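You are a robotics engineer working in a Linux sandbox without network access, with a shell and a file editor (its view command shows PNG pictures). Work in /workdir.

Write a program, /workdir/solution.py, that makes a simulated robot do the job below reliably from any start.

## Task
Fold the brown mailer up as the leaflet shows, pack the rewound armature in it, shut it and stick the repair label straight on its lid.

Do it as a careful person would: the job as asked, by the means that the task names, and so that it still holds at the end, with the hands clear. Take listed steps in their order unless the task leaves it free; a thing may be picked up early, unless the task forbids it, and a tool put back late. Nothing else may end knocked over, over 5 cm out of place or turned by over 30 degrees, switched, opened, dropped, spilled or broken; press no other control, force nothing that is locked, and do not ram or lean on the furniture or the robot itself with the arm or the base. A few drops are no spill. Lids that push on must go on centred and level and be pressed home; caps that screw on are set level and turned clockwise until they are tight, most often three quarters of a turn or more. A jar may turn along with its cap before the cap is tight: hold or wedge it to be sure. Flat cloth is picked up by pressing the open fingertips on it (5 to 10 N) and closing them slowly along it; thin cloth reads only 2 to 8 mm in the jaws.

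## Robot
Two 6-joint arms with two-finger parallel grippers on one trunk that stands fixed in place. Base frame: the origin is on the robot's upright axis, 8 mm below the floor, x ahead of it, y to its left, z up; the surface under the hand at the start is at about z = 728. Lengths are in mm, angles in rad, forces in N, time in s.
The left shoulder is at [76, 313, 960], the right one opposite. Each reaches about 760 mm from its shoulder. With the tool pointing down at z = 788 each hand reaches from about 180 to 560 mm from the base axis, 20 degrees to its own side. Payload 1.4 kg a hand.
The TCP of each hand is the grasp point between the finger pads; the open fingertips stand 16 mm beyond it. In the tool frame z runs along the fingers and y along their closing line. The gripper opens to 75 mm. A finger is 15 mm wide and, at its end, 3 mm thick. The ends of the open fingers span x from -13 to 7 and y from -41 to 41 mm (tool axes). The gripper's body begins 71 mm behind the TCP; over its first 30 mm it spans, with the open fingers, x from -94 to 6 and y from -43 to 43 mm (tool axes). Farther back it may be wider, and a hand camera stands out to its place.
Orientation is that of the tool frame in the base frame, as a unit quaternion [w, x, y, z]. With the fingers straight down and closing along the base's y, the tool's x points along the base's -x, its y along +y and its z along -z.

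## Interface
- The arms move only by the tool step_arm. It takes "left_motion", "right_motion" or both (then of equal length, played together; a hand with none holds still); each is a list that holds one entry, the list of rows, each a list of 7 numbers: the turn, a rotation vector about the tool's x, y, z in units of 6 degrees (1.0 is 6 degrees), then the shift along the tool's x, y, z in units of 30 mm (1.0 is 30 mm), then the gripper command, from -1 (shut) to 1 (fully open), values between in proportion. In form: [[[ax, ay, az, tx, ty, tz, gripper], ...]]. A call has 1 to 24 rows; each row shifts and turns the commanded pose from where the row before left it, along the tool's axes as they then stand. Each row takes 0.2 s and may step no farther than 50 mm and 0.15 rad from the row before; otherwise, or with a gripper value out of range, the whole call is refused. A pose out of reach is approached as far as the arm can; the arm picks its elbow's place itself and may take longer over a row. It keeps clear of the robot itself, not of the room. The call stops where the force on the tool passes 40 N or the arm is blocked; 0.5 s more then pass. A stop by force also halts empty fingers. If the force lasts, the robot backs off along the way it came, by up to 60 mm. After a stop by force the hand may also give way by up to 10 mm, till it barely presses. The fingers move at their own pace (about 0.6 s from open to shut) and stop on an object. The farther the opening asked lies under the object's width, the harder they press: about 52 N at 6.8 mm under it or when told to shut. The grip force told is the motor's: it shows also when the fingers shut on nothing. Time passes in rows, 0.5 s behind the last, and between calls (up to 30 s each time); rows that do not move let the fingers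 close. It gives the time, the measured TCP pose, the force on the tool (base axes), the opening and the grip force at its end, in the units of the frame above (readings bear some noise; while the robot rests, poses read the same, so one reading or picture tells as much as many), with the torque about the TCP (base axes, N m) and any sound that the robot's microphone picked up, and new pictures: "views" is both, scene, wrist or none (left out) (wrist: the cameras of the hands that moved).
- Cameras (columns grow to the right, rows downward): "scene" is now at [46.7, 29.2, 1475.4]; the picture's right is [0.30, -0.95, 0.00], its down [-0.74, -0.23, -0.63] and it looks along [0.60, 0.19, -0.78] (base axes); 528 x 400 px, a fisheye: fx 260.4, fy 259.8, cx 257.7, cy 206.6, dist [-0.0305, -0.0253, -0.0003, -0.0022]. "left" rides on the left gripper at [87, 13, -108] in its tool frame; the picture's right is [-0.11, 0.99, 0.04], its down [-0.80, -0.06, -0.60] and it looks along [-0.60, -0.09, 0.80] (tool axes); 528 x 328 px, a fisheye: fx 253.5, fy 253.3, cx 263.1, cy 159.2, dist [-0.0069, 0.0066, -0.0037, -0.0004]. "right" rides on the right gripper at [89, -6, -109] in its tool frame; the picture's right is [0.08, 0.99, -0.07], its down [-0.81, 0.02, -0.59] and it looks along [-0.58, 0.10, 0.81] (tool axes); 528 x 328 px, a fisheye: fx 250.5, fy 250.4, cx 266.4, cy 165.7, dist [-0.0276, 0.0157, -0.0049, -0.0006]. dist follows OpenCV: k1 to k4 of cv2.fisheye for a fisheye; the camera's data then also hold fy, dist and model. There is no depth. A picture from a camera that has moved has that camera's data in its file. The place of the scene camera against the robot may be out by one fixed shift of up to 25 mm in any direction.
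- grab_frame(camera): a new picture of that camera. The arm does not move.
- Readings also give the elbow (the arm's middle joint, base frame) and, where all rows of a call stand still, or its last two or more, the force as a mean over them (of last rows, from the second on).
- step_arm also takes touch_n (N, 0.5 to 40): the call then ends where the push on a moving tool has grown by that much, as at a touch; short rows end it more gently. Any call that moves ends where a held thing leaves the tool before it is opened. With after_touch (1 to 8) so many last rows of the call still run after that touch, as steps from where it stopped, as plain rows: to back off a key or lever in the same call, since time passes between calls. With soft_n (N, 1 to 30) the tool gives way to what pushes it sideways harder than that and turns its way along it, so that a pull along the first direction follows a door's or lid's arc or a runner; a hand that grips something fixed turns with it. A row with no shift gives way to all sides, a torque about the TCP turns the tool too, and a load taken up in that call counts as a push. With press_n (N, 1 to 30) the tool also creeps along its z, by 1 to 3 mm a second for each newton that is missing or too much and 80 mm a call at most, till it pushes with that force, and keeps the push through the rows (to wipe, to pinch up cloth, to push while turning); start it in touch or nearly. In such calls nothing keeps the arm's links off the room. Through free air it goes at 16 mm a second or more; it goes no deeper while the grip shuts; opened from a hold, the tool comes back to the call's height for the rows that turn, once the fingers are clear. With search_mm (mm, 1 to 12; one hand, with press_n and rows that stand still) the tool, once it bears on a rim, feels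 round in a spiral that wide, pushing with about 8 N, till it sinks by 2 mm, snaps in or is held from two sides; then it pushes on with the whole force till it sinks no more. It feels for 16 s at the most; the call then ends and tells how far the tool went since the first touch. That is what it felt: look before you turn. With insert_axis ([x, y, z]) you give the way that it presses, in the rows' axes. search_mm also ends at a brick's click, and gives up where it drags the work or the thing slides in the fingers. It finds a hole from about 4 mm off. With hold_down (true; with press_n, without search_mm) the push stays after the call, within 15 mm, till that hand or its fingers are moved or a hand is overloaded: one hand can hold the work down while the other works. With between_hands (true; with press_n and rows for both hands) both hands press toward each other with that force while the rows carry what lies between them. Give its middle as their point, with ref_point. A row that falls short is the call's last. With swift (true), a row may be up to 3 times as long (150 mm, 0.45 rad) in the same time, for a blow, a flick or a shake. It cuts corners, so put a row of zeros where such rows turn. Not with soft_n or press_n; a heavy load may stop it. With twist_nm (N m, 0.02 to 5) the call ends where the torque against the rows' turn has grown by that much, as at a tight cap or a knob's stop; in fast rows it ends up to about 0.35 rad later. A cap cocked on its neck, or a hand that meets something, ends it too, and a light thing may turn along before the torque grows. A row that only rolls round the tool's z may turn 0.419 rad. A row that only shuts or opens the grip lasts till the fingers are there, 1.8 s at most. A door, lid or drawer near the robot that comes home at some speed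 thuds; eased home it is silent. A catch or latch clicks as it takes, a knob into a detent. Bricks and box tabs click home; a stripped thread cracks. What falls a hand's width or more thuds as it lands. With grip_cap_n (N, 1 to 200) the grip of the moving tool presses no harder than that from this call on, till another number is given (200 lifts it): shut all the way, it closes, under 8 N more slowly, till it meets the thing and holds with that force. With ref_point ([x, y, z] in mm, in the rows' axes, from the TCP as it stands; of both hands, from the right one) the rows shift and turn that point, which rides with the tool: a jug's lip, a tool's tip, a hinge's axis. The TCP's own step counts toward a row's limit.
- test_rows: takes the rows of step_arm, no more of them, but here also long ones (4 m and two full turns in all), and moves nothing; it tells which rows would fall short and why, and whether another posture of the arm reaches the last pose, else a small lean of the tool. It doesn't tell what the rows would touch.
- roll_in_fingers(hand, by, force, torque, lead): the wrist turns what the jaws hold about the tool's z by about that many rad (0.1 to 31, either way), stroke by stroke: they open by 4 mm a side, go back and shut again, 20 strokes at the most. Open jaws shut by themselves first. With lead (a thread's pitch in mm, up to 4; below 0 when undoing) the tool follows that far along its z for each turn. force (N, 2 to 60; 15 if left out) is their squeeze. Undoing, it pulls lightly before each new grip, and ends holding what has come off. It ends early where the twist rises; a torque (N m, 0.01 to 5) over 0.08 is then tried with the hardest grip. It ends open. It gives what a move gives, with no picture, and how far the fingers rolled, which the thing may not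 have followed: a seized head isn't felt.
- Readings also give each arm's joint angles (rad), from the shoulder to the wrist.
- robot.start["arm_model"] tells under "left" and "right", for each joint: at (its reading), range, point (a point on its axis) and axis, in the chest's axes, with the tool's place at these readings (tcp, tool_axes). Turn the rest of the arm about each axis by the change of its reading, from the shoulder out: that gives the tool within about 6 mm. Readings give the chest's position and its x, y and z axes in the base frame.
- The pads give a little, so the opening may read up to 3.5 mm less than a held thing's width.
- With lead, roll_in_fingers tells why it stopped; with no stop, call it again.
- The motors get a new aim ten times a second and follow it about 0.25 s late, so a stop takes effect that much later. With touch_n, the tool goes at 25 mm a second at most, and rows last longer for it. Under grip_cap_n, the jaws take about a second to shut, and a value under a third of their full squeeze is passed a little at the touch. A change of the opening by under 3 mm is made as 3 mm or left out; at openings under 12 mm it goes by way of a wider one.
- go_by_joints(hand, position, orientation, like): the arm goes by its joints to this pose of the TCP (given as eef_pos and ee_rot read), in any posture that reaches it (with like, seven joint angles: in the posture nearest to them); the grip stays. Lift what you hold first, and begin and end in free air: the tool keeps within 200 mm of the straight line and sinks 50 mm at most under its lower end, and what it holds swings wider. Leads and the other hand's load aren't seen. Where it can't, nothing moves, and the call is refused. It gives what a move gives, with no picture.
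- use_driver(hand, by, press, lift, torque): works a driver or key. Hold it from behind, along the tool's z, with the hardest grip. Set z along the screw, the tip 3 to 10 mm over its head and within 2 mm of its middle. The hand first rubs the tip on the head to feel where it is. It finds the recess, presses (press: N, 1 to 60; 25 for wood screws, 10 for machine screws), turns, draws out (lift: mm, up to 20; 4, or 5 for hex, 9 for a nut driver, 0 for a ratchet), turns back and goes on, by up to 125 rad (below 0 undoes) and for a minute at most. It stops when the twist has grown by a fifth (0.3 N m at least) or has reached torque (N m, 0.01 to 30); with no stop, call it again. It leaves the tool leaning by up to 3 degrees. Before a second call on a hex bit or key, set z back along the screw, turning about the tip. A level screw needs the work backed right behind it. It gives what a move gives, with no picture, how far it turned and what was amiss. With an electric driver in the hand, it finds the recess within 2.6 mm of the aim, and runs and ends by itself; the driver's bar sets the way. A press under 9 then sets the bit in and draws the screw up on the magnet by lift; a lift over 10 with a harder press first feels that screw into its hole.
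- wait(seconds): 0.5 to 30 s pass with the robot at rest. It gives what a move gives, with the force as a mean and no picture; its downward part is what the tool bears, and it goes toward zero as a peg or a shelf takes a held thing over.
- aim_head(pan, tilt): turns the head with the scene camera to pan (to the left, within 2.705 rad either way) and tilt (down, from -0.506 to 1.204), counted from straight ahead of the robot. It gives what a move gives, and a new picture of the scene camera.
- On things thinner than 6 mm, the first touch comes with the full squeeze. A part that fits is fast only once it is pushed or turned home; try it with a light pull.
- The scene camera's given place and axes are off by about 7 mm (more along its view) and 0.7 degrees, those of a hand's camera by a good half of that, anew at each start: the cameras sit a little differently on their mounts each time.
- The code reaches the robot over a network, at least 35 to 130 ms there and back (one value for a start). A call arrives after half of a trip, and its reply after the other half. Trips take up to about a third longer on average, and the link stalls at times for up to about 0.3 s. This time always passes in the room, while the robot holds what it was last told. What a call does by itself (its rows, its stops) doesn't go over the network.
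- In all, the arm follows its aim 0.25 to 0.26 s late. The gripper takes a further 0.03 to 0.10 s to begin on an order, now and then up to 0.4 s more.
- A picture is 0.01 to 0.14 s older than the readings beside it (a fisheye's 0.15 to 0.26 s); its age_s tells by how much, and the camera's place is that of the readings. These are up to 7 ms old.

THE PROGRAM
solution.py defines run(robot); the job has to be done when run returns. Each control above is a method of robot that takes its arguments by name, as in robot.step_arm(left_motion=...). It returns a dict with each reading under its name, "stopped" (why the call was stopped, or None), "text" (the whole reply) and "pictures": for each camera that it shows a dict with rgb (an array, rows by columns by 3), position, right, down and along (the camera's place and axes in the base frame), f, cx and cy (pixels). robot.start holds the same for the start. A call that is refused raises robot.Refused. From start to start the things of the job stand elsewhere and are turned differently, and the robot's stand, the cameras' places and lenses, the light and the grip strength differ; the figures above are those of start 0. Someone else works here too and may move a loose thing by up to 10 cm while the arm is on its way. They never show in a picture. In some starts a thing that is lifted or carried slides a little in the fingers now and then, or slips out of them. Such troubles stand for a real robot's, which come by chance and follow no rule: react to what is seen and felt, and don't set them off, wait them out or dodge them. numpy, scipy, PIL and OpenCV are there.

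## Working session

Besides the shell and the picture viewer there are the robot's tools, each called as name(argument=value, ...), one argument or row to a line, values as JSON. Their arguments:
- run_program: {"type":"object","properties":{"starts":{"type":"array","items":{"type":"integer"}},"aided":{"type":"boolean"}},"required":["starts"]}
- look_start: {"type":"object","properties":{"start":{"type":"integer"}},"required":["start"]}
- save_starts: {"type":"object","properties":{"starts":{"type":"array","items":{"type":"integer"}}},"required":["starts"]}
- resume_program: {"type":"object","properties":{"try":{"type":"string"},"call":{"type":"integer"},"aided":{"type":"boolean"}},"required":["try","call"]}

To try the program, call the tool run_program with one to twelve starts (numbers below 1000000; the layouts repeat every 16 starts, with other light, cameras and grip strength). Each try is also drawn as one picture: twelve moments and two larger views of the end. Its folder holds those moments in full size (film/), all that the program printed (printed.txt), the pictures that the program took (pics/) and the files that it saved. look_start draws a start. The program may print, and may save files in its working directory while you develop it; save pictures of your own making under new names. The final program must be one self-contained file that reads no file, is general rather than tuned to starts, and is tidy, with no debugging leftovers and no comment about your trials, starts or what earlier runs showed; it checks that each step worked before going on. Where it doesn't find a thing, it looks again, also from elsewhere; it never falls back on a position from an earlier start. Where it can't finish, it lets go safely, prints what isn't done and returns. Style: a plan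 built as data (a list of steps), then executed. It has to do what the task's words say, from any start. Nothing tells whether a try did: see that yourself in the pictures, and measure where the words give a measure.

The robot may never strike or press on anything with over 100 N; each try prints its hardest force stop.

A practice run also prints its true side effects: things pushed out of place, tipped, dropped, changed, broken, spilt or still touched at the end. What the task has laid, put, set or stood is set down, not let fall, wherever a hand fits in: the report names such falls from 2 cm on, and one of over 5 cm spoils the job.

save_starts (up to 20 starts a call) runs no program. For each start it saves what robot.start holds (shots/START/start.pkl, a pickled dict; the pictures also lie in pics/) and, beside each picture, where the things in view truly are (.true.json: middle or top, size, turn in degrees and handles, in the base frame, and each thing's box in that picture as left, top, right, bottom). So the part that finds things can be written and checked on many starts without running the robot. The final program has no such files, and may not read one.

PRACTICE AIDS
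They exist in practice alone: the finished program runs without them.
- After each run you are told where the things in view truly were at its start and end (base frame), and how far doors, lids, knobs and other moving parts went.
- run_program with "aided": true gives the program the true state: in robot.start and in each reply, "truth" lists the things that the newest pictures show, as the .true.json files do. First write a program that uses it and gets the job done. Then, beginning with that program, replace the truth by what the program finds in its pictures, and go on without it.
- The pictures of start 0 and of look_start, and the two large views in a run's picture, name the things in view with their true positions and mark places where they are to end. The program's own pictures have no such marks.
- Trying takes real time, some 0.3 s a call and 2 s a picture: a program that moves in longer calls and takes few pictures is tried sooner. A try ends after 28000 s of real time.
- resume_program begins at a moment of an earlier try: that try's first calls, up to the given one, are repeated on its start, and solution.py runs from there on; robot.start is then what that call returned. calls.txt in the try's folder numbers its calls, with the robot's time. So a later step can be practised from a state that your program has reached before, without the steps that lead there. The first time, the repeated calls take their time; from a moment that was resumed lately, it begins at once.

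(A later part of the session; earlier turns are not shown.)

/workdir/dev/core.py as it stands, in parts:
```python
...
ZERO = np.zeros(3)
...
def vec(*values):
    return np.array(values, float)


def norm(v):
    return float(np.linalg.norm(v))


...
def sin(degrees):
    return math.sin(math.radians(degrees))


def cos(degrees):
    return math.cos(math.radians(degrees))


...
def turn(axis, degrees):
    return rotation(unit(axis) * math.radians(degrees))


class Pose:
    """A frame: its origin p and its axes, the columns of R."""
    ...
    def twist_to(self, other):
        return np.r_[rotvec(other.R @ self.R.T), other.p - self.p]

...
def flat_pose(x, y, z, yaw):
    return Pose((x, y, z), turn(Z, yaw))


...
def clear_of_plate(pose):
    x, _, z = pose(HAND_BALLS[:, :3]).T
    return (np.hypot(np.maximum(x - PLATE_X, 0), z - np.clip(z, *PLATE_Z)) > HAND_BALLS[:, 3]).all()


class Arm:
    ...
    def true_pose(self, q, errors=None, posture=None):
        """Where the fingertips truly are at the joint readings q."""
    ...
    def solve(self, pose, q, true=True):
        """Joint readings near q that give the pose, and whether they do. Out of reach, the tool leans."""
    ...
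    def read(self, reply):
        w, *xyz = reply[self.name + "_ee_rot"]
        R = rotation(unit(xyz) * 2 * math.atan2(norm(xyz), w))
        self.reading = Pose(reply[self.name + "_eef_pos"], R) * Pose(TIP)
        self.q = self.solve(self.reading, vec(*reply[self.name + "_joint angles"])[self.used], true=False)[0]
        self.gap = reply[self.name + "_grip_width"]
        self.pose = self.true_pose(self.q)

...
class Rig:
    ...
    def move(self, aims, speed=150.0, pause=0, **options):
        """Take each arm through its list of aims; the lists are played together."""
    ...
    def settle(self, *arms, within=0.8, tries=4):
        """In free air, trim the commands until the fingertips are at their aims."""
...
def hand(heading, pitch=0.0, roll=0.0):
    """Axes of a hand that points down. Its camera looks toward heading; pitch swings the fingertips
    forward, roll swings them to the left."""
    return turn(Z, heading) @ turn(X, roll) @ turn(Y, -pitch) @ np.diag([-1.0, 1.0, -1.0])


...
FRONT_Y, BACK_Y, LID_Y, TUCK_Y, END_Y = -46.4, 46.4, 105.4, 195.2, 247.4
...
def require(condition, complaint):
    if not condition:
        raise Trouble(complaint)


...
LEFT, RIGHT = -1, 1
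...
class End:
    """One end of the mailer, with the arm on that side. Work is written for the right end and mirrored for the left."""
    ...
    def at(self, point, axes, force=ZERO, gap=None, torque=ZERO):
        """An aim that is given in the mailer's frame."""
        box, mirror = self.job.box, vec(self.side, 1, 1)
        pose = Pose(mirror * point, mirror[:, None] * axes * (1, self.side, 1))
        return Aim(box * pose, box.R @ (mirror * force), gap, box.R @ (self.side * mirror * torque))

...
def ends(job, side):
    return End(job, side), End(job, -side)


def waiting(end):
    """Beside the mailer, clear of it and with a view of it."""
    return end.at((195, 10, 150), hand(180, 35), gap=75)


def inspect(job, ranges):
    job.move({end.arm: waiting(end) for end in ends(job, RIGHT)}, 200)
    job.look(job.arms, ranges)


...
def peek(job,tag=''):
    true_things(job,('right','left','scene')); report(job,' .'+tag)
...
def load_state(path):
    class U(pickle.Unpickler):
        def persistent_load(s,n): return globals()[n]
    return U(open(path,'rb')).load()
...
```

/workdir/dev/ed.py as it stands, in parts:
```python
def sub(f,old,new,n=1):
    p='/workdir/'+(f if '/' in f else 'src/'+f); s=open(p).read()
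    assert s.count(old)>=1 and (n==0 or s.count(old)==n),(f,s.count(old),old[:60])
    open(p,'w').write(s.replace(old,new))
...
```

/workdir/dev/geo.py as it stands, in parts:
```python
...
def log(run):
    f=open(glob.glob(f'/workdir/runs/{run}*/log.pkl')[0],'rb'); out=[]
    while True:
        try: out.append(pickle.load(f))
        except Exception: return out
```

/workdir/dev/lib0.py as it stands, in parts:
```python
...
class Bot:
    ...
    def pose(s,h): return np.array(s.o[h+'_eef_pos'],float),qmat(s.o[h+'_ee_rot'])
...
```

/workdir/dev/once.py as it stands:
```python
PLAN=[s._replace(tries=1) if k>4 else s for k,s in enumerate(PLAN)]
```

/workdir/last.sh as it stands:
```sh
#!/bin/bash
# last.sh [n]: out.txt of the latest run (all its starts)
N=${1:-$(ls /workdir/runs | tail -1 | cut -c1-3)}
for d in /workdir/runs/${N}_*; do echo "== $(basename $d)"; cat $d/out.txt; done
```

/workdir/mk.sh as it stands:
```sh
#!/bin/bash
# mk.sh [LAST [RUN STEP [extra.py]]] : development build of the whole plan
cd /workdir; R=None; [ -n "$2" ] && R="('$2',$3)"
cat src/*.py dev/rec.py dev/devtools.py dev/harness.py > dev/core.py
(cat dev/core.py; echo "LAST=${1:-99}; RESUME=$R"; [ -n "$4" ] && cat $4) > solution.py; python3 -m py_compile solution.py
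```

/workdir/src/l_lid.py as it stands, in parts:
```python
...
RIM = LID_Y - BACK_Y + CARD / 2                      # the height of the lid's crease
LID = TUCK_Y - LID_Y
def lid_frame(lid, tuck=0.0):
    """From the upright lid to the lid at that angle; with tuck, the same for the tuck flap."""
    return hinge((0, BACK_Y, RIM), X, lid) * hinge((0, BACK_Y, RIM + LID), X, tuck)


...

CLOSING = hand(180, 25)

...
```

```bash
cd /workdir && ./last.sh 065; echo; ./last.sh 064; echo; sed -n '/def shut/,/^def run/p' exp/e28.py | head -70; cat dev/show.py dev/geo.py dev/rec.py
```

```text
== 065_start7
#409 B=91 F=89 Li=85 Lo=89 Lt=94 Lw=89 Ro=89 Rt=94 Rw=88 box=(399, 15, 724, -93, 0) lid=14 tuck=44
l [-4.6 12.1 137.5] F[0.9 2.4 -6.1] 41.0
#415 Lbe=89 Ri=84 lid=24 tuck=71
l [-5. 16.9 126.5] F[1.4 4.4 -8.5] 36.5
#419 B=89 tuck=107
l [-4. -23. 87.4] F[-0.2 1.3 -3.2] 36.5
#423 B=91 Lfe=89 lid=58
l [-1.8 -26.1 65.4] F[1.5 4.4 -8.2] 41.8
#427 box=(401, 15, 724, -93, 0) lid=74 tuck=101
MARK y5 427
l [-3.7 -34.8 70.2] F[0.5 -1.4 -4. ]
#431 lid=80 tuck=98
l [-3.5 -36. 59.5] F[0.5 -1.2 -6.7]
#435 lid=91 tuck=88
#440 free 
l [-13.2 -42.1 58. ] F[1. 0.2 -10.6]
#444 
#448 free 
#452 
MARK y6 452

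== 064_start7
#409 B=91 F=89 Li=85 Lo=89 Lt=94 Lw=89 Ro=89 Rt=94 Rw=88 box=(399, 15, 724, -93, 0) lid=14 tuck=44
l [-9.2 12.5 138.6] F[0.9 2.1 -6.3] 41.0
#415 Lbe=89 Ri=84 lid=22 tuck=73
l [-9.5 19.4 124.5] F[1.3 4.1 -7.8] 36.5
#419 B=89 lid=24 tuck=118
l [-8.9 0.3 103.8] F[-0.6 -0.4 -2.7] 35.7
#423 B=91 lid=30 tuck=129
l [-8.9 -9.4 93.2] F[-0.3 -0.8 -2.3] 36.1
#427 Lfe=89 lid=42
l [-8.3 -14.7 82.1] F[1.8 2.3 -6.9] 36.1
#431 lid=53
MARK y5 431
l [-7.9 -31.7 71. ] F[0.5 -1.6 -4. ]
#435 lid=77 tuck=73
l [-8.2 -32.2 65.1] F[1.3 -1. -9.3]
#439 lid=83 tuck=61
#444 free lid=63 tuck=69
l [-7.8 -36.6 66.3] F[1.6 0.5 -13.7]
#448 F=91 lid=85 tuck=48
#452 free lid=51 tuck=58
#456 
MARK y6 456

def shut(rig,a,s,A):
    l0,t0=(14,50) if DRY else (A['lid'],A['tuck'])
    rig.move({a:[AT(rig,(s*60,0,210),side_hand(s,90,25,0),gap=60),wedge(rig,s,l0,t0,34,-10,15)]}); rig.settle(a,within=1.5)
    for P in ([(l0,t0,34,-12),(18,65,34,-12,1.5,90,60),(18,85,34,-12,1.5,180,40)],[(16,105,34,-14,1.5,230,20),(15,122,34,-14,1.5,260,0)],[(35,120,34,6,1.5,200,130),(50,118,34,20,1.5,170,200)],[(62,117,34,28,1.5,170,250),(72,117,34,33,1.5,170,300)]):
        rig.move({a:[wedge(rig,s,*p) for p in P]},60); note(where(rig,a),a.gap); upd(rig)
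    mark(rig,'y5')
    if _ALL.get('tuck',110)<100: return
    H=side_hand(s,90,25,0)
    D=lambda lam,N,r=32,off=4:AT(rig,LID(lam)((0,BACK_Y+off,150.3-r))-Y*28,H,(0,0,-N),56)
    rig.move({a:[D(74,4),D(80,5)]},60); note(where(rig,a)); upd(rig)
    rig.move({a:[D(90,8)]},60); note(where(rig,a)); upd(rig)
    rig.robot.wait(seconds=8)
    E=lambda z,N,gap=0:AT(rig,(s*5,-35,z),H,(0,0,-N),gap)
    rig.move({a:[E(100,0,56),E(100,0)]},60); upd(rig,'free')
    rig.move({a:[E(70,0),E(63,10)]},60); note(where(rig,a)); upd(rig)
    rig.move({a:[E(66,0),E(130,0)]},60); upd(rig,'free'); rig.robot.wait(seconds=10); upd(rig)
def run(robot):
# show.py RUN STEP FROM TO : tips in the believed box frame at the end of each call
import sys; sys.path.insert(0,'/workdir/dev')
from core import *
from geo import log
import glob
np.set_printoptions(precision=0,suppress=True,linewidth=200)
L=log(sys.argv[1]); d=glob.glob(f'/workdir/runs/{sys.argv[1]}*')[0]
job,n=load_state(sys.argv[2] if '/' in sys.argv[2] else f'{d}/state{sys.argv[2]}.pkl'); off=int(open(d+'/calls.txt').read().strip().split('\n')[-1].split()[0])-(len(L)-1)
I=lambda v:' '.join(str(int(round(x))) for x in v)
for i in range(int(sys.argv[3]),min(int(sys.argv[4])+1,len(L)+off)):
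    nm,kw,o,tag=L[i-off]
    if nm=='grab_frame':
        cv2.imwrite(f'/workdir/tmp/p{i}.png',o['pictures'][kw['camera']]['rgb'][...,::-1]); print(i,kw['camera'],end='; '); continue
    for a in job.arms:
        if a.name+'_motion' in kw:
            a.read(o); print(i,a.name[0],len(kw[a.name+'_motion'][0]),'p',I(job.box.inverse()(a.pose.p)),'gap',a.gap,'q',I(np.degrees(a.q)),'F',I(o[a.name+'_force']),o.get('heard') or '')
import pickle,json,numpy as np,cv2
def load(s):
    d=pickle.load(open(f'/workdir/shots/{s}/start.pkl','rb'))
    T={}
    for c in ['scene','left','right']:
        for t in json.load(open(f'/workdir/shots/{s}/pics/000_{c}.true.json'))['things']: T[t['name']]=t
    return d,T
def project(p,P):
    P=np.asarray(P,float)-p['position']
    x,y,z=P@p['right'],P@p['down'],P@p['along']
    r=np.hypot(x,y)+1e-9; t=np.arctan2(r,z); k=p['dist']
    td=t*(1+k[0]*t**2+k[1]*t**4+k[2]*t**6+k[3]*t**8)
    return np.stack([p['cx']+p['f']*td*x/r,p['cy']+p['fy']*td*y/r],-1)
def ray(p,uv):
    uv=np.asarray(uv,float); a=(uv[...,0]-p['cx'])/p['f']; b=(uv[...,1]-p['cy'])/p['fy']
    td=np.hypot(a,b)+1e-9; t=td.copy(); k=p['dist']
    for _ in range(12): t=td/(1+k[0]*t**2+k[1]*t**4+k[2]*t**6+k[3]*t**8)
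    s=np.sin(t)/td
    return (a*s)[...,None]*np.array(p['right'])+(b*s)[...,None]*np.array(p['down'])+np.cos(t)[...,None]*np.array(p['along'])
def onz(p,uv,z):
    d=ray(p,uv); return p['position']+d*((z-p['position'][2])/d[...,2:3])
import glob
def log(run):
    f=open(glob.glob(f'/workdir/runs/{run}*/log.pkl')[0],'rb'); out=[]
    while True:
        try: out.append(pickle.load(f))
        except Exception: return out
import pickle as _pk
class Rec:
    """development wrapper: logs every call and reply"""
    def __init__(s,r):
        s._r=r; s.start=r.start; s.Refused=r.Refused; s.n=0; s.tag=''; s.truth={}
        s.f=open('log.pkl','wb'); _pk.dump(('start',{},r.start,''),s.f); s.f.flush()
    def __getattr__(s,name):
        f=getattr(s._r,name)
        def g(**kw):
            s.n+=1
            o=f(**kw); s.truth.update({t['name']:t for t in o.get('truth') or []}); _pk.dump((name,kw,o,s.tag),s.f); s.f.flush(); return o
        return g
```

```bash
cd /workdir && cat > tmp/q.py <<'E'
import sys; sys.path.insert(0,'dev')
from geo import log
L=log('065')
for i,(nm,kw,o,tag) in enumerate(L):
    if o.get('heard'): print(i,nm,o['heard'])
for t in L[-1][2]['truth']:
    if 'tuck' in t['name'] or t['name'].endswith('lid') or 'wing' in t['name'] or t['name']=='brown mailer': print(t)
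print([ (i,[round(t['now'],1) for t in o['truth'] if t['name'].endswith(' lid')]) for i,(nm,kw,o,tag) in enumerate(L) if o.get('truth') and kw.get('camera')=='scene'])
E
python3 tmp/q.py
```

```text
{'name': 'brown mailer lid', 'centre': [400.0, 15.0, 781.0], 'moves': 'turns', 'axis': [-0.05, -1.0, 0.0], 'pivot': [445.0, 13.0, 783.0], 'now': 91.5, 'shut_open': [90.0, 0.0]}
{'name': 'brown mailer tuck flap', 'centre': [356.0, 18.0, 753.0], 'handles': [[357.0, 18.0, 735.0]], 'moves': 'turns', 'axis': [-0.05, -1.0, 0.0], 'pivot': [356.0, 18.0, 779.0], 'now': 88.1, 'shut_open': [90.0, 0.0]}
{'name': 'brown mailer left lid wing', 'centre': [406.0, 102.0, 760.0], 'handles': [[399.0, 103.0, 739.0]], 'moves': 'turns', 'axis': [-1.0, 0.05, -0.05], 'pivot': [407.0, 102.0, 781.0], 'now': 89.2, 'shut_open': [90.0, 0.0]}
{'name': 'brown mailer right lid wing', 'centre': [397.0, -72.0, 760.0], 'handles': [[390.0, -72.0, 739.0]], 'moves': 'turns', 'axis': [1.0, -0.05, 0.05], 'pivot': [398.0, -72.0, 781.0], 'now': 89.0, 'shut_open': [90.0, 0.0]}
[(3, [14.3]), (9, [24.0]), (13, [25.2]), (17, [58.2]), (21, [74.9]), (25, [80.3]), (29, [91.5]), (34, [91.5]), (38, [91.5]), (42, [91.5]), (46, [91.5])]
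```

```bash
cd /workdir && cat dev/ed.py
cat > tmp/e.py <<'E'
import sys; sys.path.insert(0,'dev')
from ed import *
s=open('src/l_lid.py').read()
i=s.index('CLOSING = hand(180, 25)')
s=s[:i]+'''CLOSING = hand(180, 30)
LID_AJAR = {"lid": (-10, 95), "tuck": (20, 115)}

# The angles of the lid and the tuck flap on their way down, and the moments that their creases then need.
TUCKING = [(3, 58, 80, 150), (13, 66, 105, 260), (30, 66, 105, 190), (43, 70, 120, 190), (45, 90, 180, 180),
           (46, 108, 225, 180), (47, 119, 245, 180), (58, 118, 210, 210), (67, 115, 180, 240)]


def tucking(end, lid, tuck, moment=0.0, lid_moment=0.0, off=1.5):
    """The open jaws reach over the tuck flap's crease; the front fingertip on the flap leads both flap and lid."""
    flap, axes, radius, gap = lid_frame(lid, tuck), turn(X, np.interp(lid + tuck, (60, 180), (0, 22))) @ CLOSING, 35, 50
    along = (lid_moment - moment / radius * (radius + LID * cos(tuck))) / (LID * sin(tuck))
    finger = flap((-20, BACK_Y + off, RIM + LID + radius))
    return end.at(finger - axes @ (0, gap / 2, 2), axes, flap.R @ vec(0, -moment / radius, along), gap)


def shut_lid(job):
    """Lead the tuck flap in behind the front wall while the other hand backs the mailer, and press the lid down."""
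    end, other = ends(job, LEFT)
    arm, holder = end.arm, other.arm
    inspect(job, LID_AJAR)
    lid, tuck = job.folds["lid"], job.folds["tuck"]
    behind = [other.at(point, hand(90, 0, 50), gap=0) for point in ((190, 80, 80), (120, 75, 42), (48, 70, 40), (48, 55, 40))]
    job.move({holder: behind, arm: [end.at((150, -30, 200), CLOSING), end.at((50, 10, 215), CLOSING, gap=50),
                                    tucking(end, lid, tuck, off=15)]})
    job.settle(arm, holder, within=1.2)
    way = [tucking(end, lid, tuck), *(tucking(end, *stage) for stage in TUCKING if stage[0] > lid)]
    for part in (way[:3], way[3:5], way[5:6], way[6:8], way[8:]):  # DEV
        way = part  # DEV
        job.move({arm: way, holder: [behind[-1]._replace(force=-0.6 * max(0, aim.force @ job.box.R[:, 1]) * job.box.R[:, 1])
                                     for aim in way]}, 60)
        peek(job, f"wedge {(job.box.R.T @ (arm.pose.p - arm.aim.pose.p)).round()}")  # DEV
    job.move({arm: [end.at(lid_frame(lid)((-10, BACK_Y + 4, RIM + LID - 32)) - 28 * Y, CLOSING, -down * Z, 56)
                    for lid, down in ((72, 4), (80, 5), (90, 9))], holder: behind[-1]}, 60)
    job.robot.wait(seconds=10)
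    peek(job, "pressed")  # DEV
    job.move({arm: [end.at((-10, -40, z), CLOSING) for z in (66, 130)], holder: behind[2::-1]}, 100)
    job.folds.update(lid=90, tuck=90)
    inspect(job, LID_AJAR)
    require(job.folds["lid"] > 85, "the lid did not stay shut")


'''
open('src/l_lid.py','w').write(s)
E
python3 tmp/e.py && ./mk.sh 99 090_start16 16 dev/once.py
```

```text
def sub(f,old,new,n=1):
    p='/workdir/'+(f if '/' in f else 'src/'+f); s=open(p).read()
    assert s.count(old)>=1 and (n==0 or s.count(old)==n),(f,s.count(old),old[:60])
    open(p,'w').write(s.replace(old,new))
def span(f,a,b,new):
    """replace from the start of a up to (not including) b; b=None: to the end"""
    p='/workdir/'+(f if '/' in f else 'src/'+f); s=open(p).read()
    assert s.count(a)==1,(f,s.count(a),a[:60]); i=s.index(a); j=len(s) if b is None else s.index(b,i+1)
    open(p,'w').write(s[:i]+new+s[j:])
```

resume_program(
  try="090_start16",
  call=402,
  aided=true,
)

```text
start 16: the program ran to its end; ended at 682 s after 41 calls; force stops 0; side effects: none; picture: runs/091_start16/film.png
truly, at the start (base frame, mm): brown mailer middle [391.0, 82.0, 729.0], turned 83.0 degrees; rewound armature middle [510.0, 301.0, 746.0], turned -170.0 degrees; brown mailer inside top [387.0, 83.0, 731.0], turned 83.0 degrees; repair label middle [393.0, -305.0, 803.0], turned -73.0 degrees; brown mailer left back ear middle [302.0, -22.0, 729.0], turned to 0.0 degrees (shut 90.0, open 0.0); brown mailer left lid wing middle [228.0, -6.0, 729.0], turned to 0.0 degrees (shut 90.0, open 0.0); brown mailer left wall top middle [370.0, -77.0, 729.0], turned to -0.0 degrees (shut 90.0, open 0.0); brown mailer left inner wall middle [366.0, -109.0, 729.0], turned to -0.0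 degrees (shut 90.0, open 0.0); brown mailer left outer wall middle [374.0, -44.0, 729.0], turned to -0.0 degrees (shut 90.0, open 0.0); brown mailer back wall middle [315.0, 92.0, 729.0], turned to -0.0 degrees (shut 90.0, open 0.0); brown mailer lid middle [241.0, 102.0, 729.0], turned to -0.0 degrees (shut 90.0, open 0.0); brown mailer left front ear middle [450.0, -41.0, 729.0], turned to -0.0 degrees (shut 90.0, open 0.0); brown mailer tuck flap middle [171.0, 111.0, 729.0], turned to -0.0 degrees (shut 90.0, open 0.0); label feeder middle [441.0, -290.0, 765.0], turned -73.0 degrees; brown mailer front wall middle [466.0, 73.0, 729.0], turned to -0.0 degrees (shut 90.0, open 0.0); brown mailer right lid wing middle [256.0, 209.0, 729.0], turned to 0.0 degrees (shut 90.0, open 0.0)
truly, at the end (base frame, mm): brown mailer middle [418.0, 126.0, 729.0], turned -93.0 degrees; rewound armature middle [413.0, 122.0, 749.0], turned 90.0 degrees; repair label middle [393.0, -305.0, 803.0], turned -73.0 degrees; brown mailer left lid wing middle [419.0, 213.0, 797.0], turned to 89.0 degrees (shut 90.0, open 0.0); label feeder middle [441.0, -290.0, 765.0], turned -73.0 degrees; brown mailer left wall top middle [423.0, 221.0, 788.0], turned to 94.2 degrees (shut 90.0, open 0.0); brown mailer left outer wall middle [423.0, 224.0, 759.0], turned to 89.6 degrees (shut 90.0, open 0.0); brown mailer left inner wall middle [422.0, 217.0, 759.0], turned to 85.1 degrees (shut 90.0, open 0.0); brown mailer tuck flap middle [365.0, 128.0, 840.0], turned to 38.1 degrees (shut 90.0, open 0.0); brown mailer lid middle [427.0, 125.0, 815.0], turned to 52.7 degrees (shut 90.0, open 0.0); brown mailer front wall middle [372.0, 128.0, 759.0], turned to 90.8 degrees (shut 90.0, open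 0.0); brown mailer right lid wing middle [411.0, 39.0, 797.0], turned to 91.7 degrees (shut 90.0, open 0.0); brown mailer right wall top middle [414.0, 30.0, 788.0], turned to 94.6 degrees (shut 90.0, open 0.0); brown mailer right inner wall middle [414.0, 34.0, 759.0], turned to 84.7 degrees (shut 90.0, open 0.0); brown mailer right outer wall middle [414.0, 27.0, 759.0], turned to 89.6 degrees (shut 90.0, open 0.0); winding wire reel middle [641.0, -589.0, 765.0], turned -173.0 degrees
truly, parts that move: brown mailer left back ear turns from 90 (shut) to 0 (open) degrees: 0 at the start, 0 to 0 on the way, 0 at the end; brown mailer left lid wing turns from 90 (shut) to 0 (open) degrees: 0 at the start, 0 to 89 on the way, 89 at the end; brown mailer left wall top turns from 90 (shut) to 0 (open) degrees: -0 at the start, -0 to 94.3 on the way, 94.2 at the end; brown mailer left inner wall turns from 90 (shut) to 0 (open) degrees: -0 at the start, -0 to 85.1 on the way, 85.1 at the end; brown mailer left outer wall turns from 90 (shut) to 0 (open) degrees: -0 at the start, -0 to 89.6 on the way, 89.6 at the end; brown mailer back wall turns from 90 (shut) to 0 (open) degrees: -0 at the start, -0 to 91.3 on the way, 91.2 at the end; brown mailer lid turns from 90 (shut) to 0 (open) degrees: -0 at the start, -0.7 to 86.6 on the way, 52.7 at the end; brown mailer left front ear turns from 90 (shut) to 0 (open) degrees: -0 at the start, -0 to 89.4 on the way, 89.4 at the end
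```

```bash
cd /workdir && ./last.sh
```

```text
== 091_start16
 look err 1,0,2 B=90 F=90 Li=85(90) Lw=89 Lo=90 Lt=94(90) Ri=85(90) Rw=92(100) Ro=90 Rt=95(90) tuck=44(40) |  .wedge [-2. -3. -3.] lid=20 tuck=59 |  .wedge [-3. 0. -2.] Lfe=89 lid=50 |  .wedge [-4. -5. -5.] err 2,1,-0 lid=58 tuck=69 |  .wedge [-10. -13. -14.] err -0,6,-3 lid=69 tuck=80 |  .wedge [-12. -3. -6.] err 0,11,-7 lid=81 tuck=76 |  .pressed err 0,10,-7 lid=87 tuck=37 |  look lid=53 | shut the lid: the lid did not stay shut
#443 16:shut_lid (418, 126, -93) | 
cpu 7.6 | 
```

```bash
cd /workdir
grep -n -i "tuck" exp/e23.py exp/e28.py | cut -c1-330 | head -24; python3 dev/show.py 090 16 392 402 2>&1 | tail -14
```

```text
exp/e23.py:11:def tuck_aim(rig,s,B,t=0,gap=0,back=0,F=ZERO,T=ZERO):
exp/e23.py:14:def grip_tuck(rig,a,s,B):
exp/e23.py:15:    rig.move({a:[tuck_aim(rig,s,B,0,50,120),tuck_aim(rig,s,B,0,50,70)]}); rig.settle(a,within=1.5)
exp/e23.py:16:    rig.move({a:tuck_aim(rig,s,B,0,50)},100); rig.move({a:tuck_aim(rig,s,B)},400,grip_cap_n=30)
exp/e23.py:17:    rig.move({a:tuck_aim(rig,s,88)}); note(where(rig,a),a.gap); upd(rig)
exp/e23.py:18:def drop_tuck(rig,a,s,B,t=0):
exp/e23.py:19:    rig.move({a:tuck_aim(rig,s,B,t,40)},grip_cap_n=200); rig.move({a:tuck_aim(rig,s,B,t,40,120)})
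exp/e23.py:37:    grip_tuck(rig,L,-1,A['B']); wing(rig,R,L,1); drop_tuck(rig,L,-1,84); A=upd(rig)
exp/e23.py:38:    grip_tuck(rig,R,1,A['B']); wing(rig,L,R,-1,hold=6); mark(rig,'x12')
exp/e23.py:40:        rig.move({R:[tuck_aim(rig,1,B,t,F=UP(rig,B).R@Y*M/150,T=rig.box.R@X*M) for B,t,M in P]},120); note(where(rig,R)); upd(rig)
exp/e23.py:42:    rig.move({R:[tuck_aim(rig,1,78,90),tuck_aim(rig,1,84,65)]}); drop_tuck(rig,R,1,84,65); upd(rig,'free'); mark(rig,'x13')
exp/e28.py:15:def tuck_aim(rig,s,B,t=0,gap=0,back=0,F=ZERO,T=ZERO):
exp/e28.py:18:def grip_tuck(rig,a,s,B=90):
exp/e28.py:19:    rig.move({a:[tuck_aim(rig,s,B,0,40,120),tuck_aim(rig,s,B,0,40,70)]}); rig.settle(a,within=1.5)
exp/e28.py:20:    rig.move({a:tuck_aim(rig,s,B,0,40)},100); rig.move({a:tuck_aim(rig,s,B)},400,grip_cap_n=30); note(where(rig,a),a.gap); upd(rig)
exp/e28.py:38:def fold_tuck(rig,a,h,s):
exp/e28.py:57:    l0,t0=(14,50) if DRY else (A['lid'],A['tuck'])
exp/e28.py:62:    if _ALL.get('tuck',110)<100: return
392 r 11 p 437 -113 177 gap 74.9 q -1 10 107 61 91 -18 F -6 1 -3 
393 l 6 p -85 48 201 gap 40.3 q -8 24 96 63 30 -91 F 8 4 0 
394 l 4 p -25 46 164 gap 40.3 q 2 24 106 37 31 -73 F 2 1 1 
395 l 1 p -26 46 163 gap 2.3 q 2 24 107 36 31 -72 F 2 1 1 
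396 l 18 p -28 48 156 gap 2.7 q 5 32 158 -88 41 -88 F -4 1 9 
397 right; 398 left; 399 scene; 401 l 6 p -25 35 160 gap 30.0 q 5 9 151 -38 39 -76 F 1 0 -1 
402 l 11 p -150 -31 197 gap 30.0 q -5 4 110 65 60 -86 F -4 -2 -1 
```

```bash
cd /workdir && sed -n '9,13p;38,43p' exp/e23.py | cut -c1-300; grep -l "MARK x13" runs/*/out.txt | while read f; do echo $f; grep -B9 "MARK x13" $f | cut -c1-150; done; cat dev/dry.py | head -40
```

```text
    note(truth(rig,('left','scene'))[2].get('rewound armature')); return upd(rig)
def UP(rig,B): return rig.box*hinge((0,BACK_Y,1.5),X,B-90)
def tuck_aim(rig,s,B,t=0,gap=0,back=0,F=ZERO,T=ZERO):
    P=UP(rig,B)*hinge((0,BACK_Y,150.3),X,t)*Pose((s*20,BACK_Y,165),side_hand(s,90,48,0))*Pose((0,0,-back))
    return Aim(P,F,gap,T)
    grip_tuck(rig,R,1,A['B']); wing(rig,L,R,-1,hold=6); mark(rig,'x12')
    for P in ([(80,0,0),(78,15,250),(76,30,200),(74,60,170)],[(70,90,200),(63,115,240)]):
        rig.move({R:[tuck_aim(rig,1,B,t,F=UP(rig,B).R@Y*M/150,T=rig.box.R@X*M) for B,t,M in P]},120); note(where(rig,R)); upd(rig)
    rig.robot.wait(seconds=6)
    rig.move({R:[tuck_aim(rig,1,78,90),tuck_aim(rig,1,84,65)]}); drop_tuck(rig,R,1,84,65); upd(rig,'free'); mark(rig,'x13')
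runs/054_start7/out.txt
2.7
#399 box=(356, 7, 730, -79, 3) lid=11 tuck=-1
#404 free box=(350, 22, 728, -80, 5) lid=2 tuck=2
MARK x12 404
r [20.4 74.8 153.4] F[0.1 2.1 -0.1]
#408 box=(351, 29, 725, -78, 0) lid=9 tuck=50
r [23.3 108.4 141.7] F[3.8 -5.7 3. ]
#412 box=(368, 39, 724, -78, 0) lid=-3 tuck=107
#419 free Lfe=89 box=(340, 39, 724, -77, 0) lid=1 tuck=62
MARK x13 419
"""dry.py : run solution.py without the robot; reports reach and clearances"""
import sys,io,types,numpy as np
sys.path.insert(0,'/workdir'); import solution as S
class Fake:
    start=None; Refused=RuntimeError; n=0; tag=''
    def __getattr__(s,k): return lambda **kw:{'text':'','stopped':None}
S.dev_start=lambda r:r
HAND=np.array([(x,y,z) for x,ys,z in ((6,43,-87),(-94,43,-87),(6,43,-117),(-94,43,-117),(105,25,-110),(105,25,-145)) for y in(-ys,ys)],float)
def check(rig,a,aim,q,ok):
    P=np.vstack([aim.pose(HAND)]); pts=a.chain(q)[0]; msg=[]
    if not ok: t=a.true_pose(q).twist_to(aim.pose); msg.append(f'UNREACHED {np.degrees(S.norm(t[:3])):.0f}deg {S.norm(t[3:]):.0f}mm q={np.degrees(q).round()}')
    if P[:,2].min()<rig.box.p[2]+8: msg.append(f'table {P[:,2].min()-rig.box.p[2]:.0f}')
    d=lambda p:np.hypot(np.maximum(p[:,0]-160,0),np.maximum(p[:,2]-893,0)).min()
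    c=min(d(P[P[:,2]>845]) if (P[:,2]>845).any() else 99,d(pts[3:])-35)
    if c<15: msg.append(f'plate {c:.0f}')
    return msg
def move(rig,aims,speed=150,pause=0,**o):
    for a,path in aims.items():
        path=[path] if isinstance(path,S.Aim) else list(path); out=[]
        for k,aim in enumerate(path):
            if aim.gap is None: aim=aim._replace(gap=a.aim.gap)
            last=a.aim
            for s in (.34,.67,1):
                m=S.between(last,aim,s); a.aim_q,ok=a.solve(m.pose,a.aim_q)
            msg=check(rig,a,aim,a.aim_q,ok); a.aim=aim; a.q=a.aim_q; a.pose=aim.pose; a.gap=aim.gap
            if msg: out.append((k,msg))
        if out:
            f=sys._getframe(1); print(f.f_code.co_name,f.f_lineno,a.name,f'{len(out)}/{len(path)}',out[0],out[-1] if len(out)>1 else '')
def jump(rig,a,pose):
    a.aim_q,_=a.solve(pose,S.vec(0,.5,1.5,1,1.57,0)); a.aim=a.aim._replace(pose=pose); move(rig,{a:a.aim})
S.Rig.move=move; S.Rig.jump=jump; S.Rig.settle=lambda *a,**k:None; S.mark=lambda *a:None; S.note=lambda *a:None; S.where=lambda *a:''
S.Rig.take=lambda s,r:r; S.DRY=True
import collections; S.upd=lambda *a,**k:collections.defaultdict(lambda:85); S.truth=lambda *a,**k:(None,{},{})
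if __name__=='__main__': S._run(Fake())
```

```bash
cd /workdir && cat > tmp/q.py <<'E'
import sys; sys.path.insert(0,'dev')
from core import *
job,n=load_state('runs/090_start16/state16.pkl')
print(np.degrees(job.left.low).round(),np.degrees(job.left.high).round())
for B in ((395,10,-84),(408,124,-84),(440,10,-84),(395,10,-92)):
  job.box=flat_pose(B[0],B[1],job.level,B[2])
  for side in (LEFT,RIGHT):
    end=End(job,side); a=end.arm; out=[]
    for pitch in (50,60,70,80):
        q=a.solve(waiting(end).pose,vec(0,.5,1.5,1,1.0 if side<0 else 2.1,1.5*side))[0]
        for t in range(0,130,3):
            pose=lid_frame(0,t)*Pose((25,BACK_Y,RIM+LID+20),hand(180,pitch))
            P=end.at(pose.p,pose.R).pose; q,ok=a.solve(P,q)
            tw=a.true_pose(q).twist_to(P)
            if t==0: q0=q
            if norm(tw[:3])>0.06 or not clear_of_plate(P): break
        out.append(f'{pitch}:{t} J4 {np.degrees(q0[3]):.0f}>{np.degrees(q[3]):.0f} J6 {np.degrees(q0[5]):.0f}>{np.degrees(q[5]):.0f}')
    print(B,a.name[0],' | '.join(out))
E
python3 tmp/q.py
```

```text
[-148.  -88.    2.  -88.    2. -118.] [173. 118. 175.  88. 178. 118.]
(395, 10, -84) l 50:81 J4 27>-86 J6 -48>-81 | 60:78 J4 13>-86 J6 -45>-80 | 70:78 J4 -6>-86 J6 -37>-82 | 80:78 J4 -35>-86 J6 -23>-83
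(395, 10, -84) r 50:0 J4 86>86 J6 116>116 | 60:0 J4 86>86 J6 116>116 | 70:0 J4 86>86 J6 116>116 | 80:0 J4 86>86 J6 116>116
(408, 124, -84) l 50:78 J4 45>-86 J6 -70>-85 | 60:78 J4 40>-86 J6 -72>-87 | 70:84 J4 35>-86 J6 -74>-95 | 80:93 J4 30>-86 J6 -75>-104
(408, 124, -84) r 50:0 J4 86>86 J6 116>116 | 60:0 J4 86>86 J6 116>116 | 70:0 J4 86>86 J6 116>116 | 80:0 J4 86>86 J6 116>116
(440, 10, -84) l 50:84 J4 33>-86 J6 -50>-84 | 60:84 J4 20>-86 J6 -47>-85 | 70:84 J4 1>-86 J6 -40>-86 | 80:90 J4 -27>-86 J6 -25>-93
(440, 10, -84) r 50:0 J4 86>86 J6 116>116 | 60:0 J4 86>86 J6 116>116 | 70:0 J4 86>86 J6 116>116 | 80:0 J4 86>86 J6 116>116
(395, 10, -92) l 50:81 J4 38>-86 J6 -58>-83 | 60:81 J4 27>-86 J6 -57>-85 | 70:84 J4 13>-86 J6 -52>-89 | 80:90 J4 -14>-86 J6 -37>-96
(395, 10, -92) r 50:81 J4 28>-86 J6 -49>-81 | 60:81 J4 14>-86 J6 -46>-83 | 70:81 J4 -4>-86 J6 -39>-85 | 80:81 J4 -33>-86 J6 -24>-86
```

```bash
cd /workdir && cat > tmp/e.py <<'E'
import sys; sys.path.insert(0,'dev')
from ed import *
span('l_lid.py','CLOSING = hand(180, 30)','def shut_lid','''CLOSING = hand(180, 25)
LID_AJAR = {"lid": (-10, 95), "tuck": (20, 115)}

# The angles of the lid and the tuck flap on their way down, and the moments that their creases then need.
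# The lid's crease is broken only once the flap is square to it; a finger would slide off a flatter flap.
TUCKING = [(3, 65, 100, 120), (6, 84, 180, 170), (12, 95, 220, 260), (21, 106, 240, 190), (32, 121, 260, 160),
           (46, 123, 210, 160), (59, 121, 180, 190), (69, 117, 170, 240)]


def tucking(end, lid, tuck, moment=0.0, lid_moment=0.0, off=1.5):
    """The open jaws sit over the tuck flap's crease; the front fingertip leads the flap, the other one the lid."""
    radius, lean = 38.0, turn(X, np.interp(lid, (10, 70), (-10, 32)))
    flap, normal, closing = lid_frame(lid, tuck), lid_frame(lid).R @ Y, lean @ Y
    finger = flap((-15, BACK_Y + off, RIM + LID + radius))
    span = (lid_frame(lid)((0, BACK_Y + off, RIM)) - finger) @ normal / (closing @ normal)
    gap = float(np.clip(span, 30, 70)) if tuck > 90 else 55.0
    along = (lid_moment - moment / radius * (radius + LID * cos(tuck))) / (LID * sin(tuck))
    force = flap.R @ vec(0, -moment / radius, along) * (1, 0.5 if tuck > 110 else 1, 1)
    return end.at(finger + closing * gap / 2 - 2 * lean @ CLOSING[:, 2], lean @ CLOSING, force, gap)


''')
span('l_lid.py','    way = [tucking(end, lid, tuck)','    job.move({arm: [end.at(lid_frame(lid)((-10','''    job.move({arm: tucking(end, lid, tuck)}, 60)
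    lag, backward = ZERO, job.box.R @ Y
    for aim in (tucking(end, *stage) for stage in TUCKING):
        job.move({arm: aim._replace(pose=Pose(lag) * aim.pose),
                  holder: behind[-1]._replace(force=-max(0, aim.force @ backward) * backward)}, 70)
        lag = np.clip(lag + 0.8 * (aim.pose.p - arm.pose.p), -15, 15)
        peek(job, f"{(job.box.R.T @ (arm.pose.p - aim.pose.p)).round()}")  # DEV
''')
E
python3 tmp/e.py && ./mk.sh 99 090_start16 16 dev/once.py
```

```text
(no output)
```

resume_program(
  try="090_start16",
  call=402,
  aided=true,
)

```text
start 16: the program ran to its end; ended at 689 s after 55 calls; force stops 0; side effects: none; picture: runs/092_start16/film.png
truly, at the start (base frame, mm): brown mailer middle [391.0, 82.0, 729.0], turned 83.0 degrees; rewound armature middle [510.0, 301.0, 746.0], turned -170.0 degrees; brown mailer inside top [387.0, 83.0, 731.0], turned 83.0 degrees; repair label middle [393.0, -305.0, 803.0], turned -73.0 degrees; brown mailer left back ear middle [302.0, -22.0, 729.0], turned to 0.0 degrees (shut 90.0, open 0.0); brown mailer left lid wing middle [228.0, -6.0, 729.0], turned to 0.0 degrees (shut 90.0, open 0.0); brown mailer left wall top middle [370.0, -77.0, 729.0], turned to -0.0 degrees (shut 90.0, open 0.0); brown mailer left inner wall middle [366.0, -109.0, 729.0], turned to -0.0 degrees (shut 90.0, open 0.0); brown mailer left outer wall middle [374.0, -44.0, 729.0], turned to -0.0 degrees (shut 90.0, open 0.0); brown mailer back wall middle [315.0, 92.0, 729.0], turned to -0.0 degrees (shut 90.0, open 0.0); brown mailer lid middle [241.0, 102.0, 729.0], turned to -0.0 degrees (shut 90.0, open 0.0); brown mailer left front ear middle [450.0, -41.0, 729.0], turned to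 -0.0 degrees (shut 90.0, open 0.0); brown mailer tuck flap middle [171.0, 111.0, 729.0], turned to -0.0 degrees (shut 90.0, open 0.0); label feeder middle [441.0, -290.0, 765.0], turned -73.0 degrees; brown mailer front wall middle [466.0, 73.0, 729.0], turned to -0.0 degrees (shut 90.0, open 0.0); brown mailer right lid wing middle [256.0, 209.0, 729.0], turned to 0.0 degrees (shut 90.0, open 0.0)
truly, at the end (base frame, mm): brown mailer middle [357.0, 135.0, 729.0], turned -88.0 degrees; rewound armature middle [364.0, 132.0, 749.0], turned 92.0 degrees; brown mailer inside top [361.0, 135.0, 731.0], turned -88.0 degrees; repair label middle [393.0, -305.0, 803.0], turned -73.0 degrees; brown mailer left lid wing middle [371.0, 223.0, 828.0], turned to 88.9 degrees (shut 90.0, open 0.0); brown mailer left wall top middle [353.0, 230.0, 788.0], turned to 94.2 degrees (shut 90.0, open 0.0); brown mailer left outer wall middle [353.0, 233.0, 759.0], turned to 89.5 degrees (shut 90.0, open 0.0); label feeder middle [441.0, -290.0, 765.0], turned -73.0 degrees; brown mailer left inner wall middle [353.0, 226.0, 759.0], turned to 85.1 degrees (shut 90.0, open 0.0); brown mailer tuck flap middle [361.0, 135.0, 879.0], turned to 72.3 degrees (shut 90.0, open 0.0); brown mailer lid middle [396.0, 136.0, 832.0], turned to 12.0 degrees (shut 90.0, open 0.0); brown mailer front wall middle [310.0, 133.0, 759.0], turned to 89.5 degrees (shut 90.0, open 0.0); brown mailer back wall middle [404.0, 136.0, 759.0], turned to 89.1 degrees (shut 90.0, open 0.0); brown mailer right lid wing middle [378.0, 49.0, 828.0], turned to 91.7 degrees (shut 90.0, open 0.0); brown mailer right wall top middle [360.0, 39.0, 788.0], turned to 94.6 degrees (shut 90.0, open 0.0); brown mailer right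 outer wall middle [360.0, 36.0, 759.0], turned to 89.5 degrees (shut 90.0, open 0.0)
truly, parts that move: brown mailer left back ear turns from 90 (shut) to 0 (open) degrees: 0 at the start, 0 to 89.4 on the way, 89.4 at the end; brown mailer left lid wing turns from 90 (shut) to 0 (open) degrees: 0 at the start, 0 to 89 on the way, 88.9 at the end; brown mailer left wall top turns from 90 (shut) to 0 (open) degrees: -0 at the start, -0 to 94.3 on the way, 94.2 at the end; brown mailer left inner wall turns from 90 (shut) to 0 (open) degrees: -0 at the start, -0 to 85.1 on the way, 85.1 at the end; brown mailer left outer wall turns from 90 (shut) to 0 (open) degrees: -0 at the start, -0 to 89.6 on the way, 89.5 at the end; brown mailer back wall turns from 90 (shut) to 0 (open) degrees: -0 at the start, -0 to 91.3 on the way, 89.1 at the end; brown mailer lid turns from 90 (shut) to 0 (open) degrees: -0 at the start, -0 to 38.1 on the way, 12 at the end; brown mailer left front ear turns from 90 (shut) to 0 (open) degrees: -0 at the start, -0 to 89.4 on the way, 89.4 at the end
```

```bash
cd /workdir && ./last.sh
```

```text
== 092_start16
 look B=90 F=90 Li=85(90) Lw=89 Lo=90 Lt=94(90) Ri=85(90) Rw=92(100) Ro=90 Rt=95(90) tuck=44(40) |  .[-1. -3. -2.] Lbe=89 lid=8 tuck=63 |  .[-1. -2. -1.] lid=11 tuck=81 |  .[-1. 0. -2.] lid=16 tuck=97 |  .[-2. 11. 1.] lid=8 tuck=120 |  .[0. 13. 6.] lid=13 Rfe=89 tuck=133 |  .[2. 13. 12.] err 2,-2,0 lid=20 |  .[5. 17. 10.] err 2,-3,0 lid=28 |  .[6. 16. 11.] err 2,-3,0 Lfe=89 lid=38 tuck=127 |  .pressed err 2,-11,0 lid=17 tuck=113 |  look lid=12 tuck=72(69) | shut the lid: the lid did not stay shut
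#457 16:shut_lid (357, 135, -88) | 
cpu 7.5 | 
```

```bash
cd /workdir && python3 dev/show.py 092 runs/090_start16/state16.pkl 418 446 2>&1 | tail -20; ls runs/092_start16/film | head -20; cat dev/crop.py dev/mont.py
```

```text
418 left; 419 scene; 420 l 2 p 13 19 135 gap 42.6 q 21 34 85 59 64 -58 F 2 0 5 
420 r 2 p 47 59 43 gap 0.0 q 30 67 62 24 47 36 F 8 4 -3 
421 right; 422 left; 423 scene; 424 l 2 p 13 22 125 gap 42.9 q 22 27 97 44 68 -57 F 4 -1 4 
424 r 2 p 47 58 43 gap 0.0 q 30 67 62 24 47 36 F 14 5 -3 
425 right; 426 left; 427 scene; 428 l 3 p 14 20 113 gap 39.1 q 25 21 111 28 74 -55 F 6 -1 3 
428 r 3 p 47 58 43 gap 0.0 q 30 67 62 24 47 36 F 3 0 0 
429 right; 430 left; 431 scene; 432 l 3 p 16 12 105 gap 39.5 q 30 14 127 7 82 -53 F 3 1 4 
432 r 3 p 48 56 43 gap 0.0 q 30 67 62 25 47 36 F -3 -2 1 
433 right; 434 left; 435 scene; 436 l 3 p 19 10 89 gap 41.4 q 34 14 138 -13 89 -53 F 2 2 5 
436 r 3 p 47 55 43 gap 0.0 q 30 67 62 25 47 36 F -1 -1 1 
437 right; 438 left; 439 scene; 440 l 3 p 19 6 79 gap 45.2 q 36 17 146 -30 94 -54 F 0 1 8 
440 r 3 p 47 55 43 gap 0.0 q 30 67 62 25 47 37 F 0 0 0 
441 right; 442 left; 443 scene; 444 l 14 p 18 5 76 gap 55.9 q 26 23 118 18 73 -55 F 2 -1 12 
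444 r 14 p 47 60 44 gap 0.0 q 30 67 62 24 47 36 F 0 -1 0 
446 right; 00_628s.png
01_633s.png
02_646s.png
03_647s.png
04_648s.png
05_649s.png
06_652s.png
07_654s.png
08_655s.png
09_670s.png
10_676s.png
11_689s.png
import sys,cv2,glob,numpy as np
# crop.py cam cols scale x0 x1 y0 y1 [slice]
cam,cols,sc=sys.argv[1],int(sys.argv[2]),float(sys.argv[3]); x0,x1,y0,y1=map(int,sys.argv[4:8])
fs=sorted(glob.glob(sorted(glob.glob('/workdir/runs/*'))[-1]+f'/pics/*{cam}.png'))
if len(sys.argv)>8: fs=eval('fs['+sys.argv[8]+']')
ims=[cv2.resize((cv2.imread(f) if cam=='scene' else cv2.imread(f)[::-1,::-1])[y0:y1,x0:x1],None,fx=sc,fy=sc,interpolation=cv2.INTER_CUBIC) for f in fs]
ims+=[0*ims[0]]*(-len(ims)%cols)
cv2.imwrite('/workdir/tmp/m.png',np.vstack([np.hstack(ims[i:i+cols]) for i in range(0,len(ims),cols)]))
import sys,cv2,numpy as np
# mont.py out cols scale files...   (wrist pictures are turned upright)
out,cols,sc=sys.argv[1],int(sys.argv[2]),float(sys.argv[3]); ims=[]
for f in sys.argv[4:]:
    im=cv2.imread(f)
    if f.endswith('left.png') or f.endswith('right.png'): im=im[::-1,::-1].copy()
    im=cv2.resize(im,None,fx=sc,fy=sc,interpolation=cv2.INTER_CUBIC if sc>1 else cv2.INTER_AREA)
    cv2.putText(im,f.split('/')[-1][:-4],(3,14),0,0.5,(0,255,255),1); ims.append(im)
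H=max(i.shape[0] for i in ims);W=max(i.shape[1] for i in ims)
M=np.zeros((H*-(-len(ims)//cols),W*cols,3),np.uint8)
for k,i in enumerate(ims): M[k//cols*H:k//cols*H+i.shape[0],k%cols*W:k%cols*W+i.shape[1]]=i
cv2.imwrite(out,M)
```

```bash
cd /workdir && python3 -c "
import cv2,numpy as np
f=lambda n:cv2.resize(cv2.imread(f'tmp/p{n}.png')[::-1,::-1][20:260,140:400],None,fx=1.5,fy=1.5,interpolation=cv2.INTER_CUBIC)
a=np.hstack([f(422),f(426),f(442)])
b=cv2.imread('runs/092_start16/film/08_655s.png'); print(b.shape)
h,w=b.shape[:2]; b=cv2.resize(b,(int(w*420/h),420)); c=cv2.imread('runs/092_start16/film/04_648s.png'); c=cv2.resize(c,b.shape[1::-1]); b=np.hstack([c,b])
M=np.zeros((780,max(a.shape[1],b.shape[1]),3),np.uint8); M[:360,:a.shape[1]]=a; M[360:,:b.shape[1]]=b
cv2.imwrite('tmp/m.png',M)"
```

```text
(400, 640, 3)
```

View /workdir/tmp/m.png

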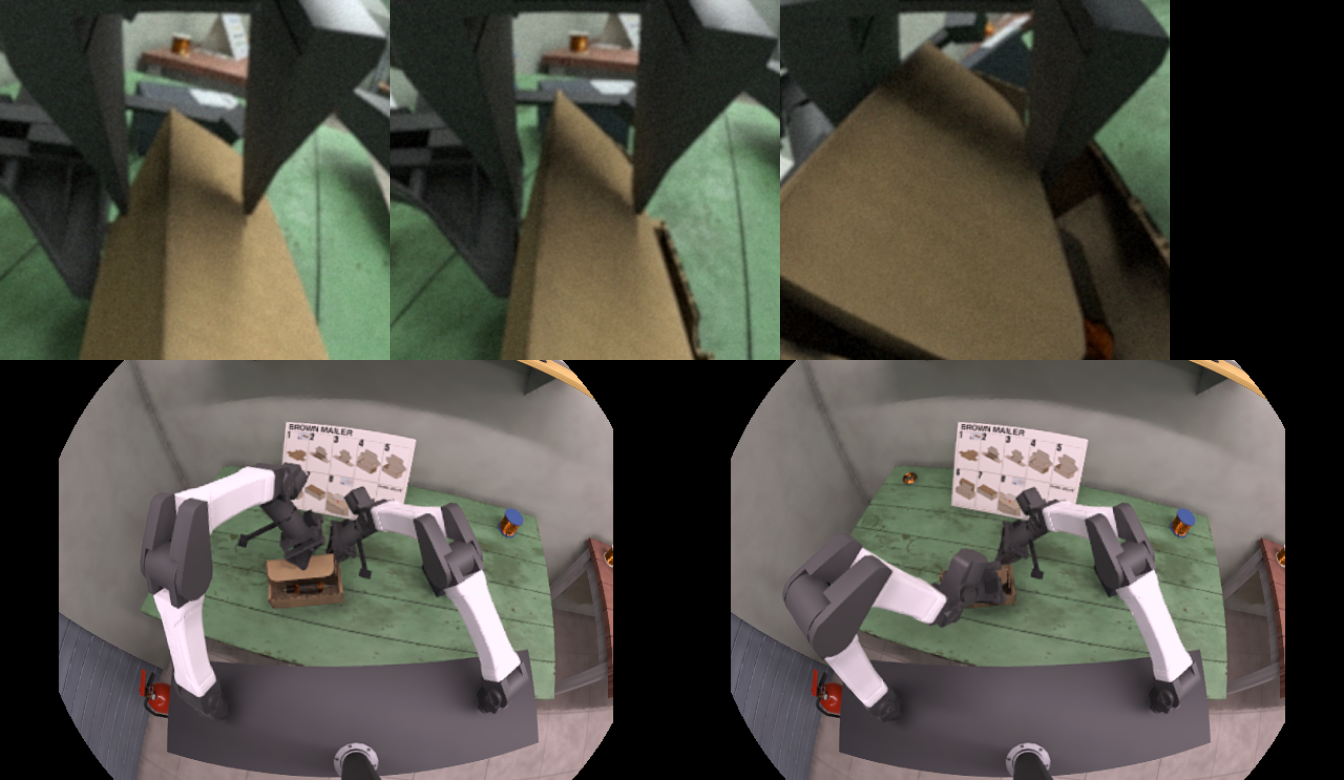

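```bash
cd /workdir && cat > tmp/e.py <<'E'
import sys; sys.path.insert(0,'dev')
from ed import *
span('l_lid.py','# The angles of the lid and the tuck','def shut_lid','''# The angles of the lid and the tuck flap on their way down, and the moments that their creases then need.
# The flap is bent first, while the lid's crease is still stiff.
TUCKING = [(5, 65, 100, 120), (8, 84, 180, 160), (10, 97, 215, 180), (10, 108, 240, 180), (11, 118, 255, 200),
           (17, 119, 240, 270), (24, 119, 225, 240), (32, 119, 215, 200), (41, 119, 205, 190), (50, 119, 200, 190),
           (58, 119, 190, 210), (65, 118, 180, 230), (71, 116, 170, 250)]


def tucking(end, lid, tuck, moment=0.0, lid_moment=0.0, off=1.5):
    """The open jaws sit over the tuck flap's crease; the front fingertip leads the flap, the other one the lid."""
    radius, lean = np.interp(tuck, (60, 85), (38, 33)), turn(X, np.interp(lid, (10, 70), (-10, 32)))
    flap, (_, normal, upward), closing = lid_frame(lid, tuck), lid_frame(lid).R.T, lean @ Y
    finger, foot = flap((-15, BACK_Y + off, RIM + LID + radius)), lid_frame(lid)((0, BACK_Y + off, RIM))
    gap = (foot - finger) @ normal / (closing @ normal) + max(0, 97 - tuck) / 2
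    lever = (finger + gap * closing - foot) @ upward
    on_flap = moment / radius
    on_lid = (lid_moment - on_flap * (radius + LID * cos(tuck))) / lever
    force = -on_flap * flap.R[:, 1] - on_lid * normal
    return end.at(finger + closing * gap / 2 - 2 * lean @ CLOSING[:, 2], lean @ CLOSING, force, gap)


''')
sub('l_lid.py','peek(job, f"{(job.box.R.T @ (arm.pose.p - aim.pose.p)).round()}")','peek(job, f"{(job.box.R.T @ (arm.pose.p - aim.pose.p)).round()[1:]}")')
E
python3 tmp/e.py && ./mk.sh 99 090_start16 16 dev/once.py
```

```text
(no output)
```

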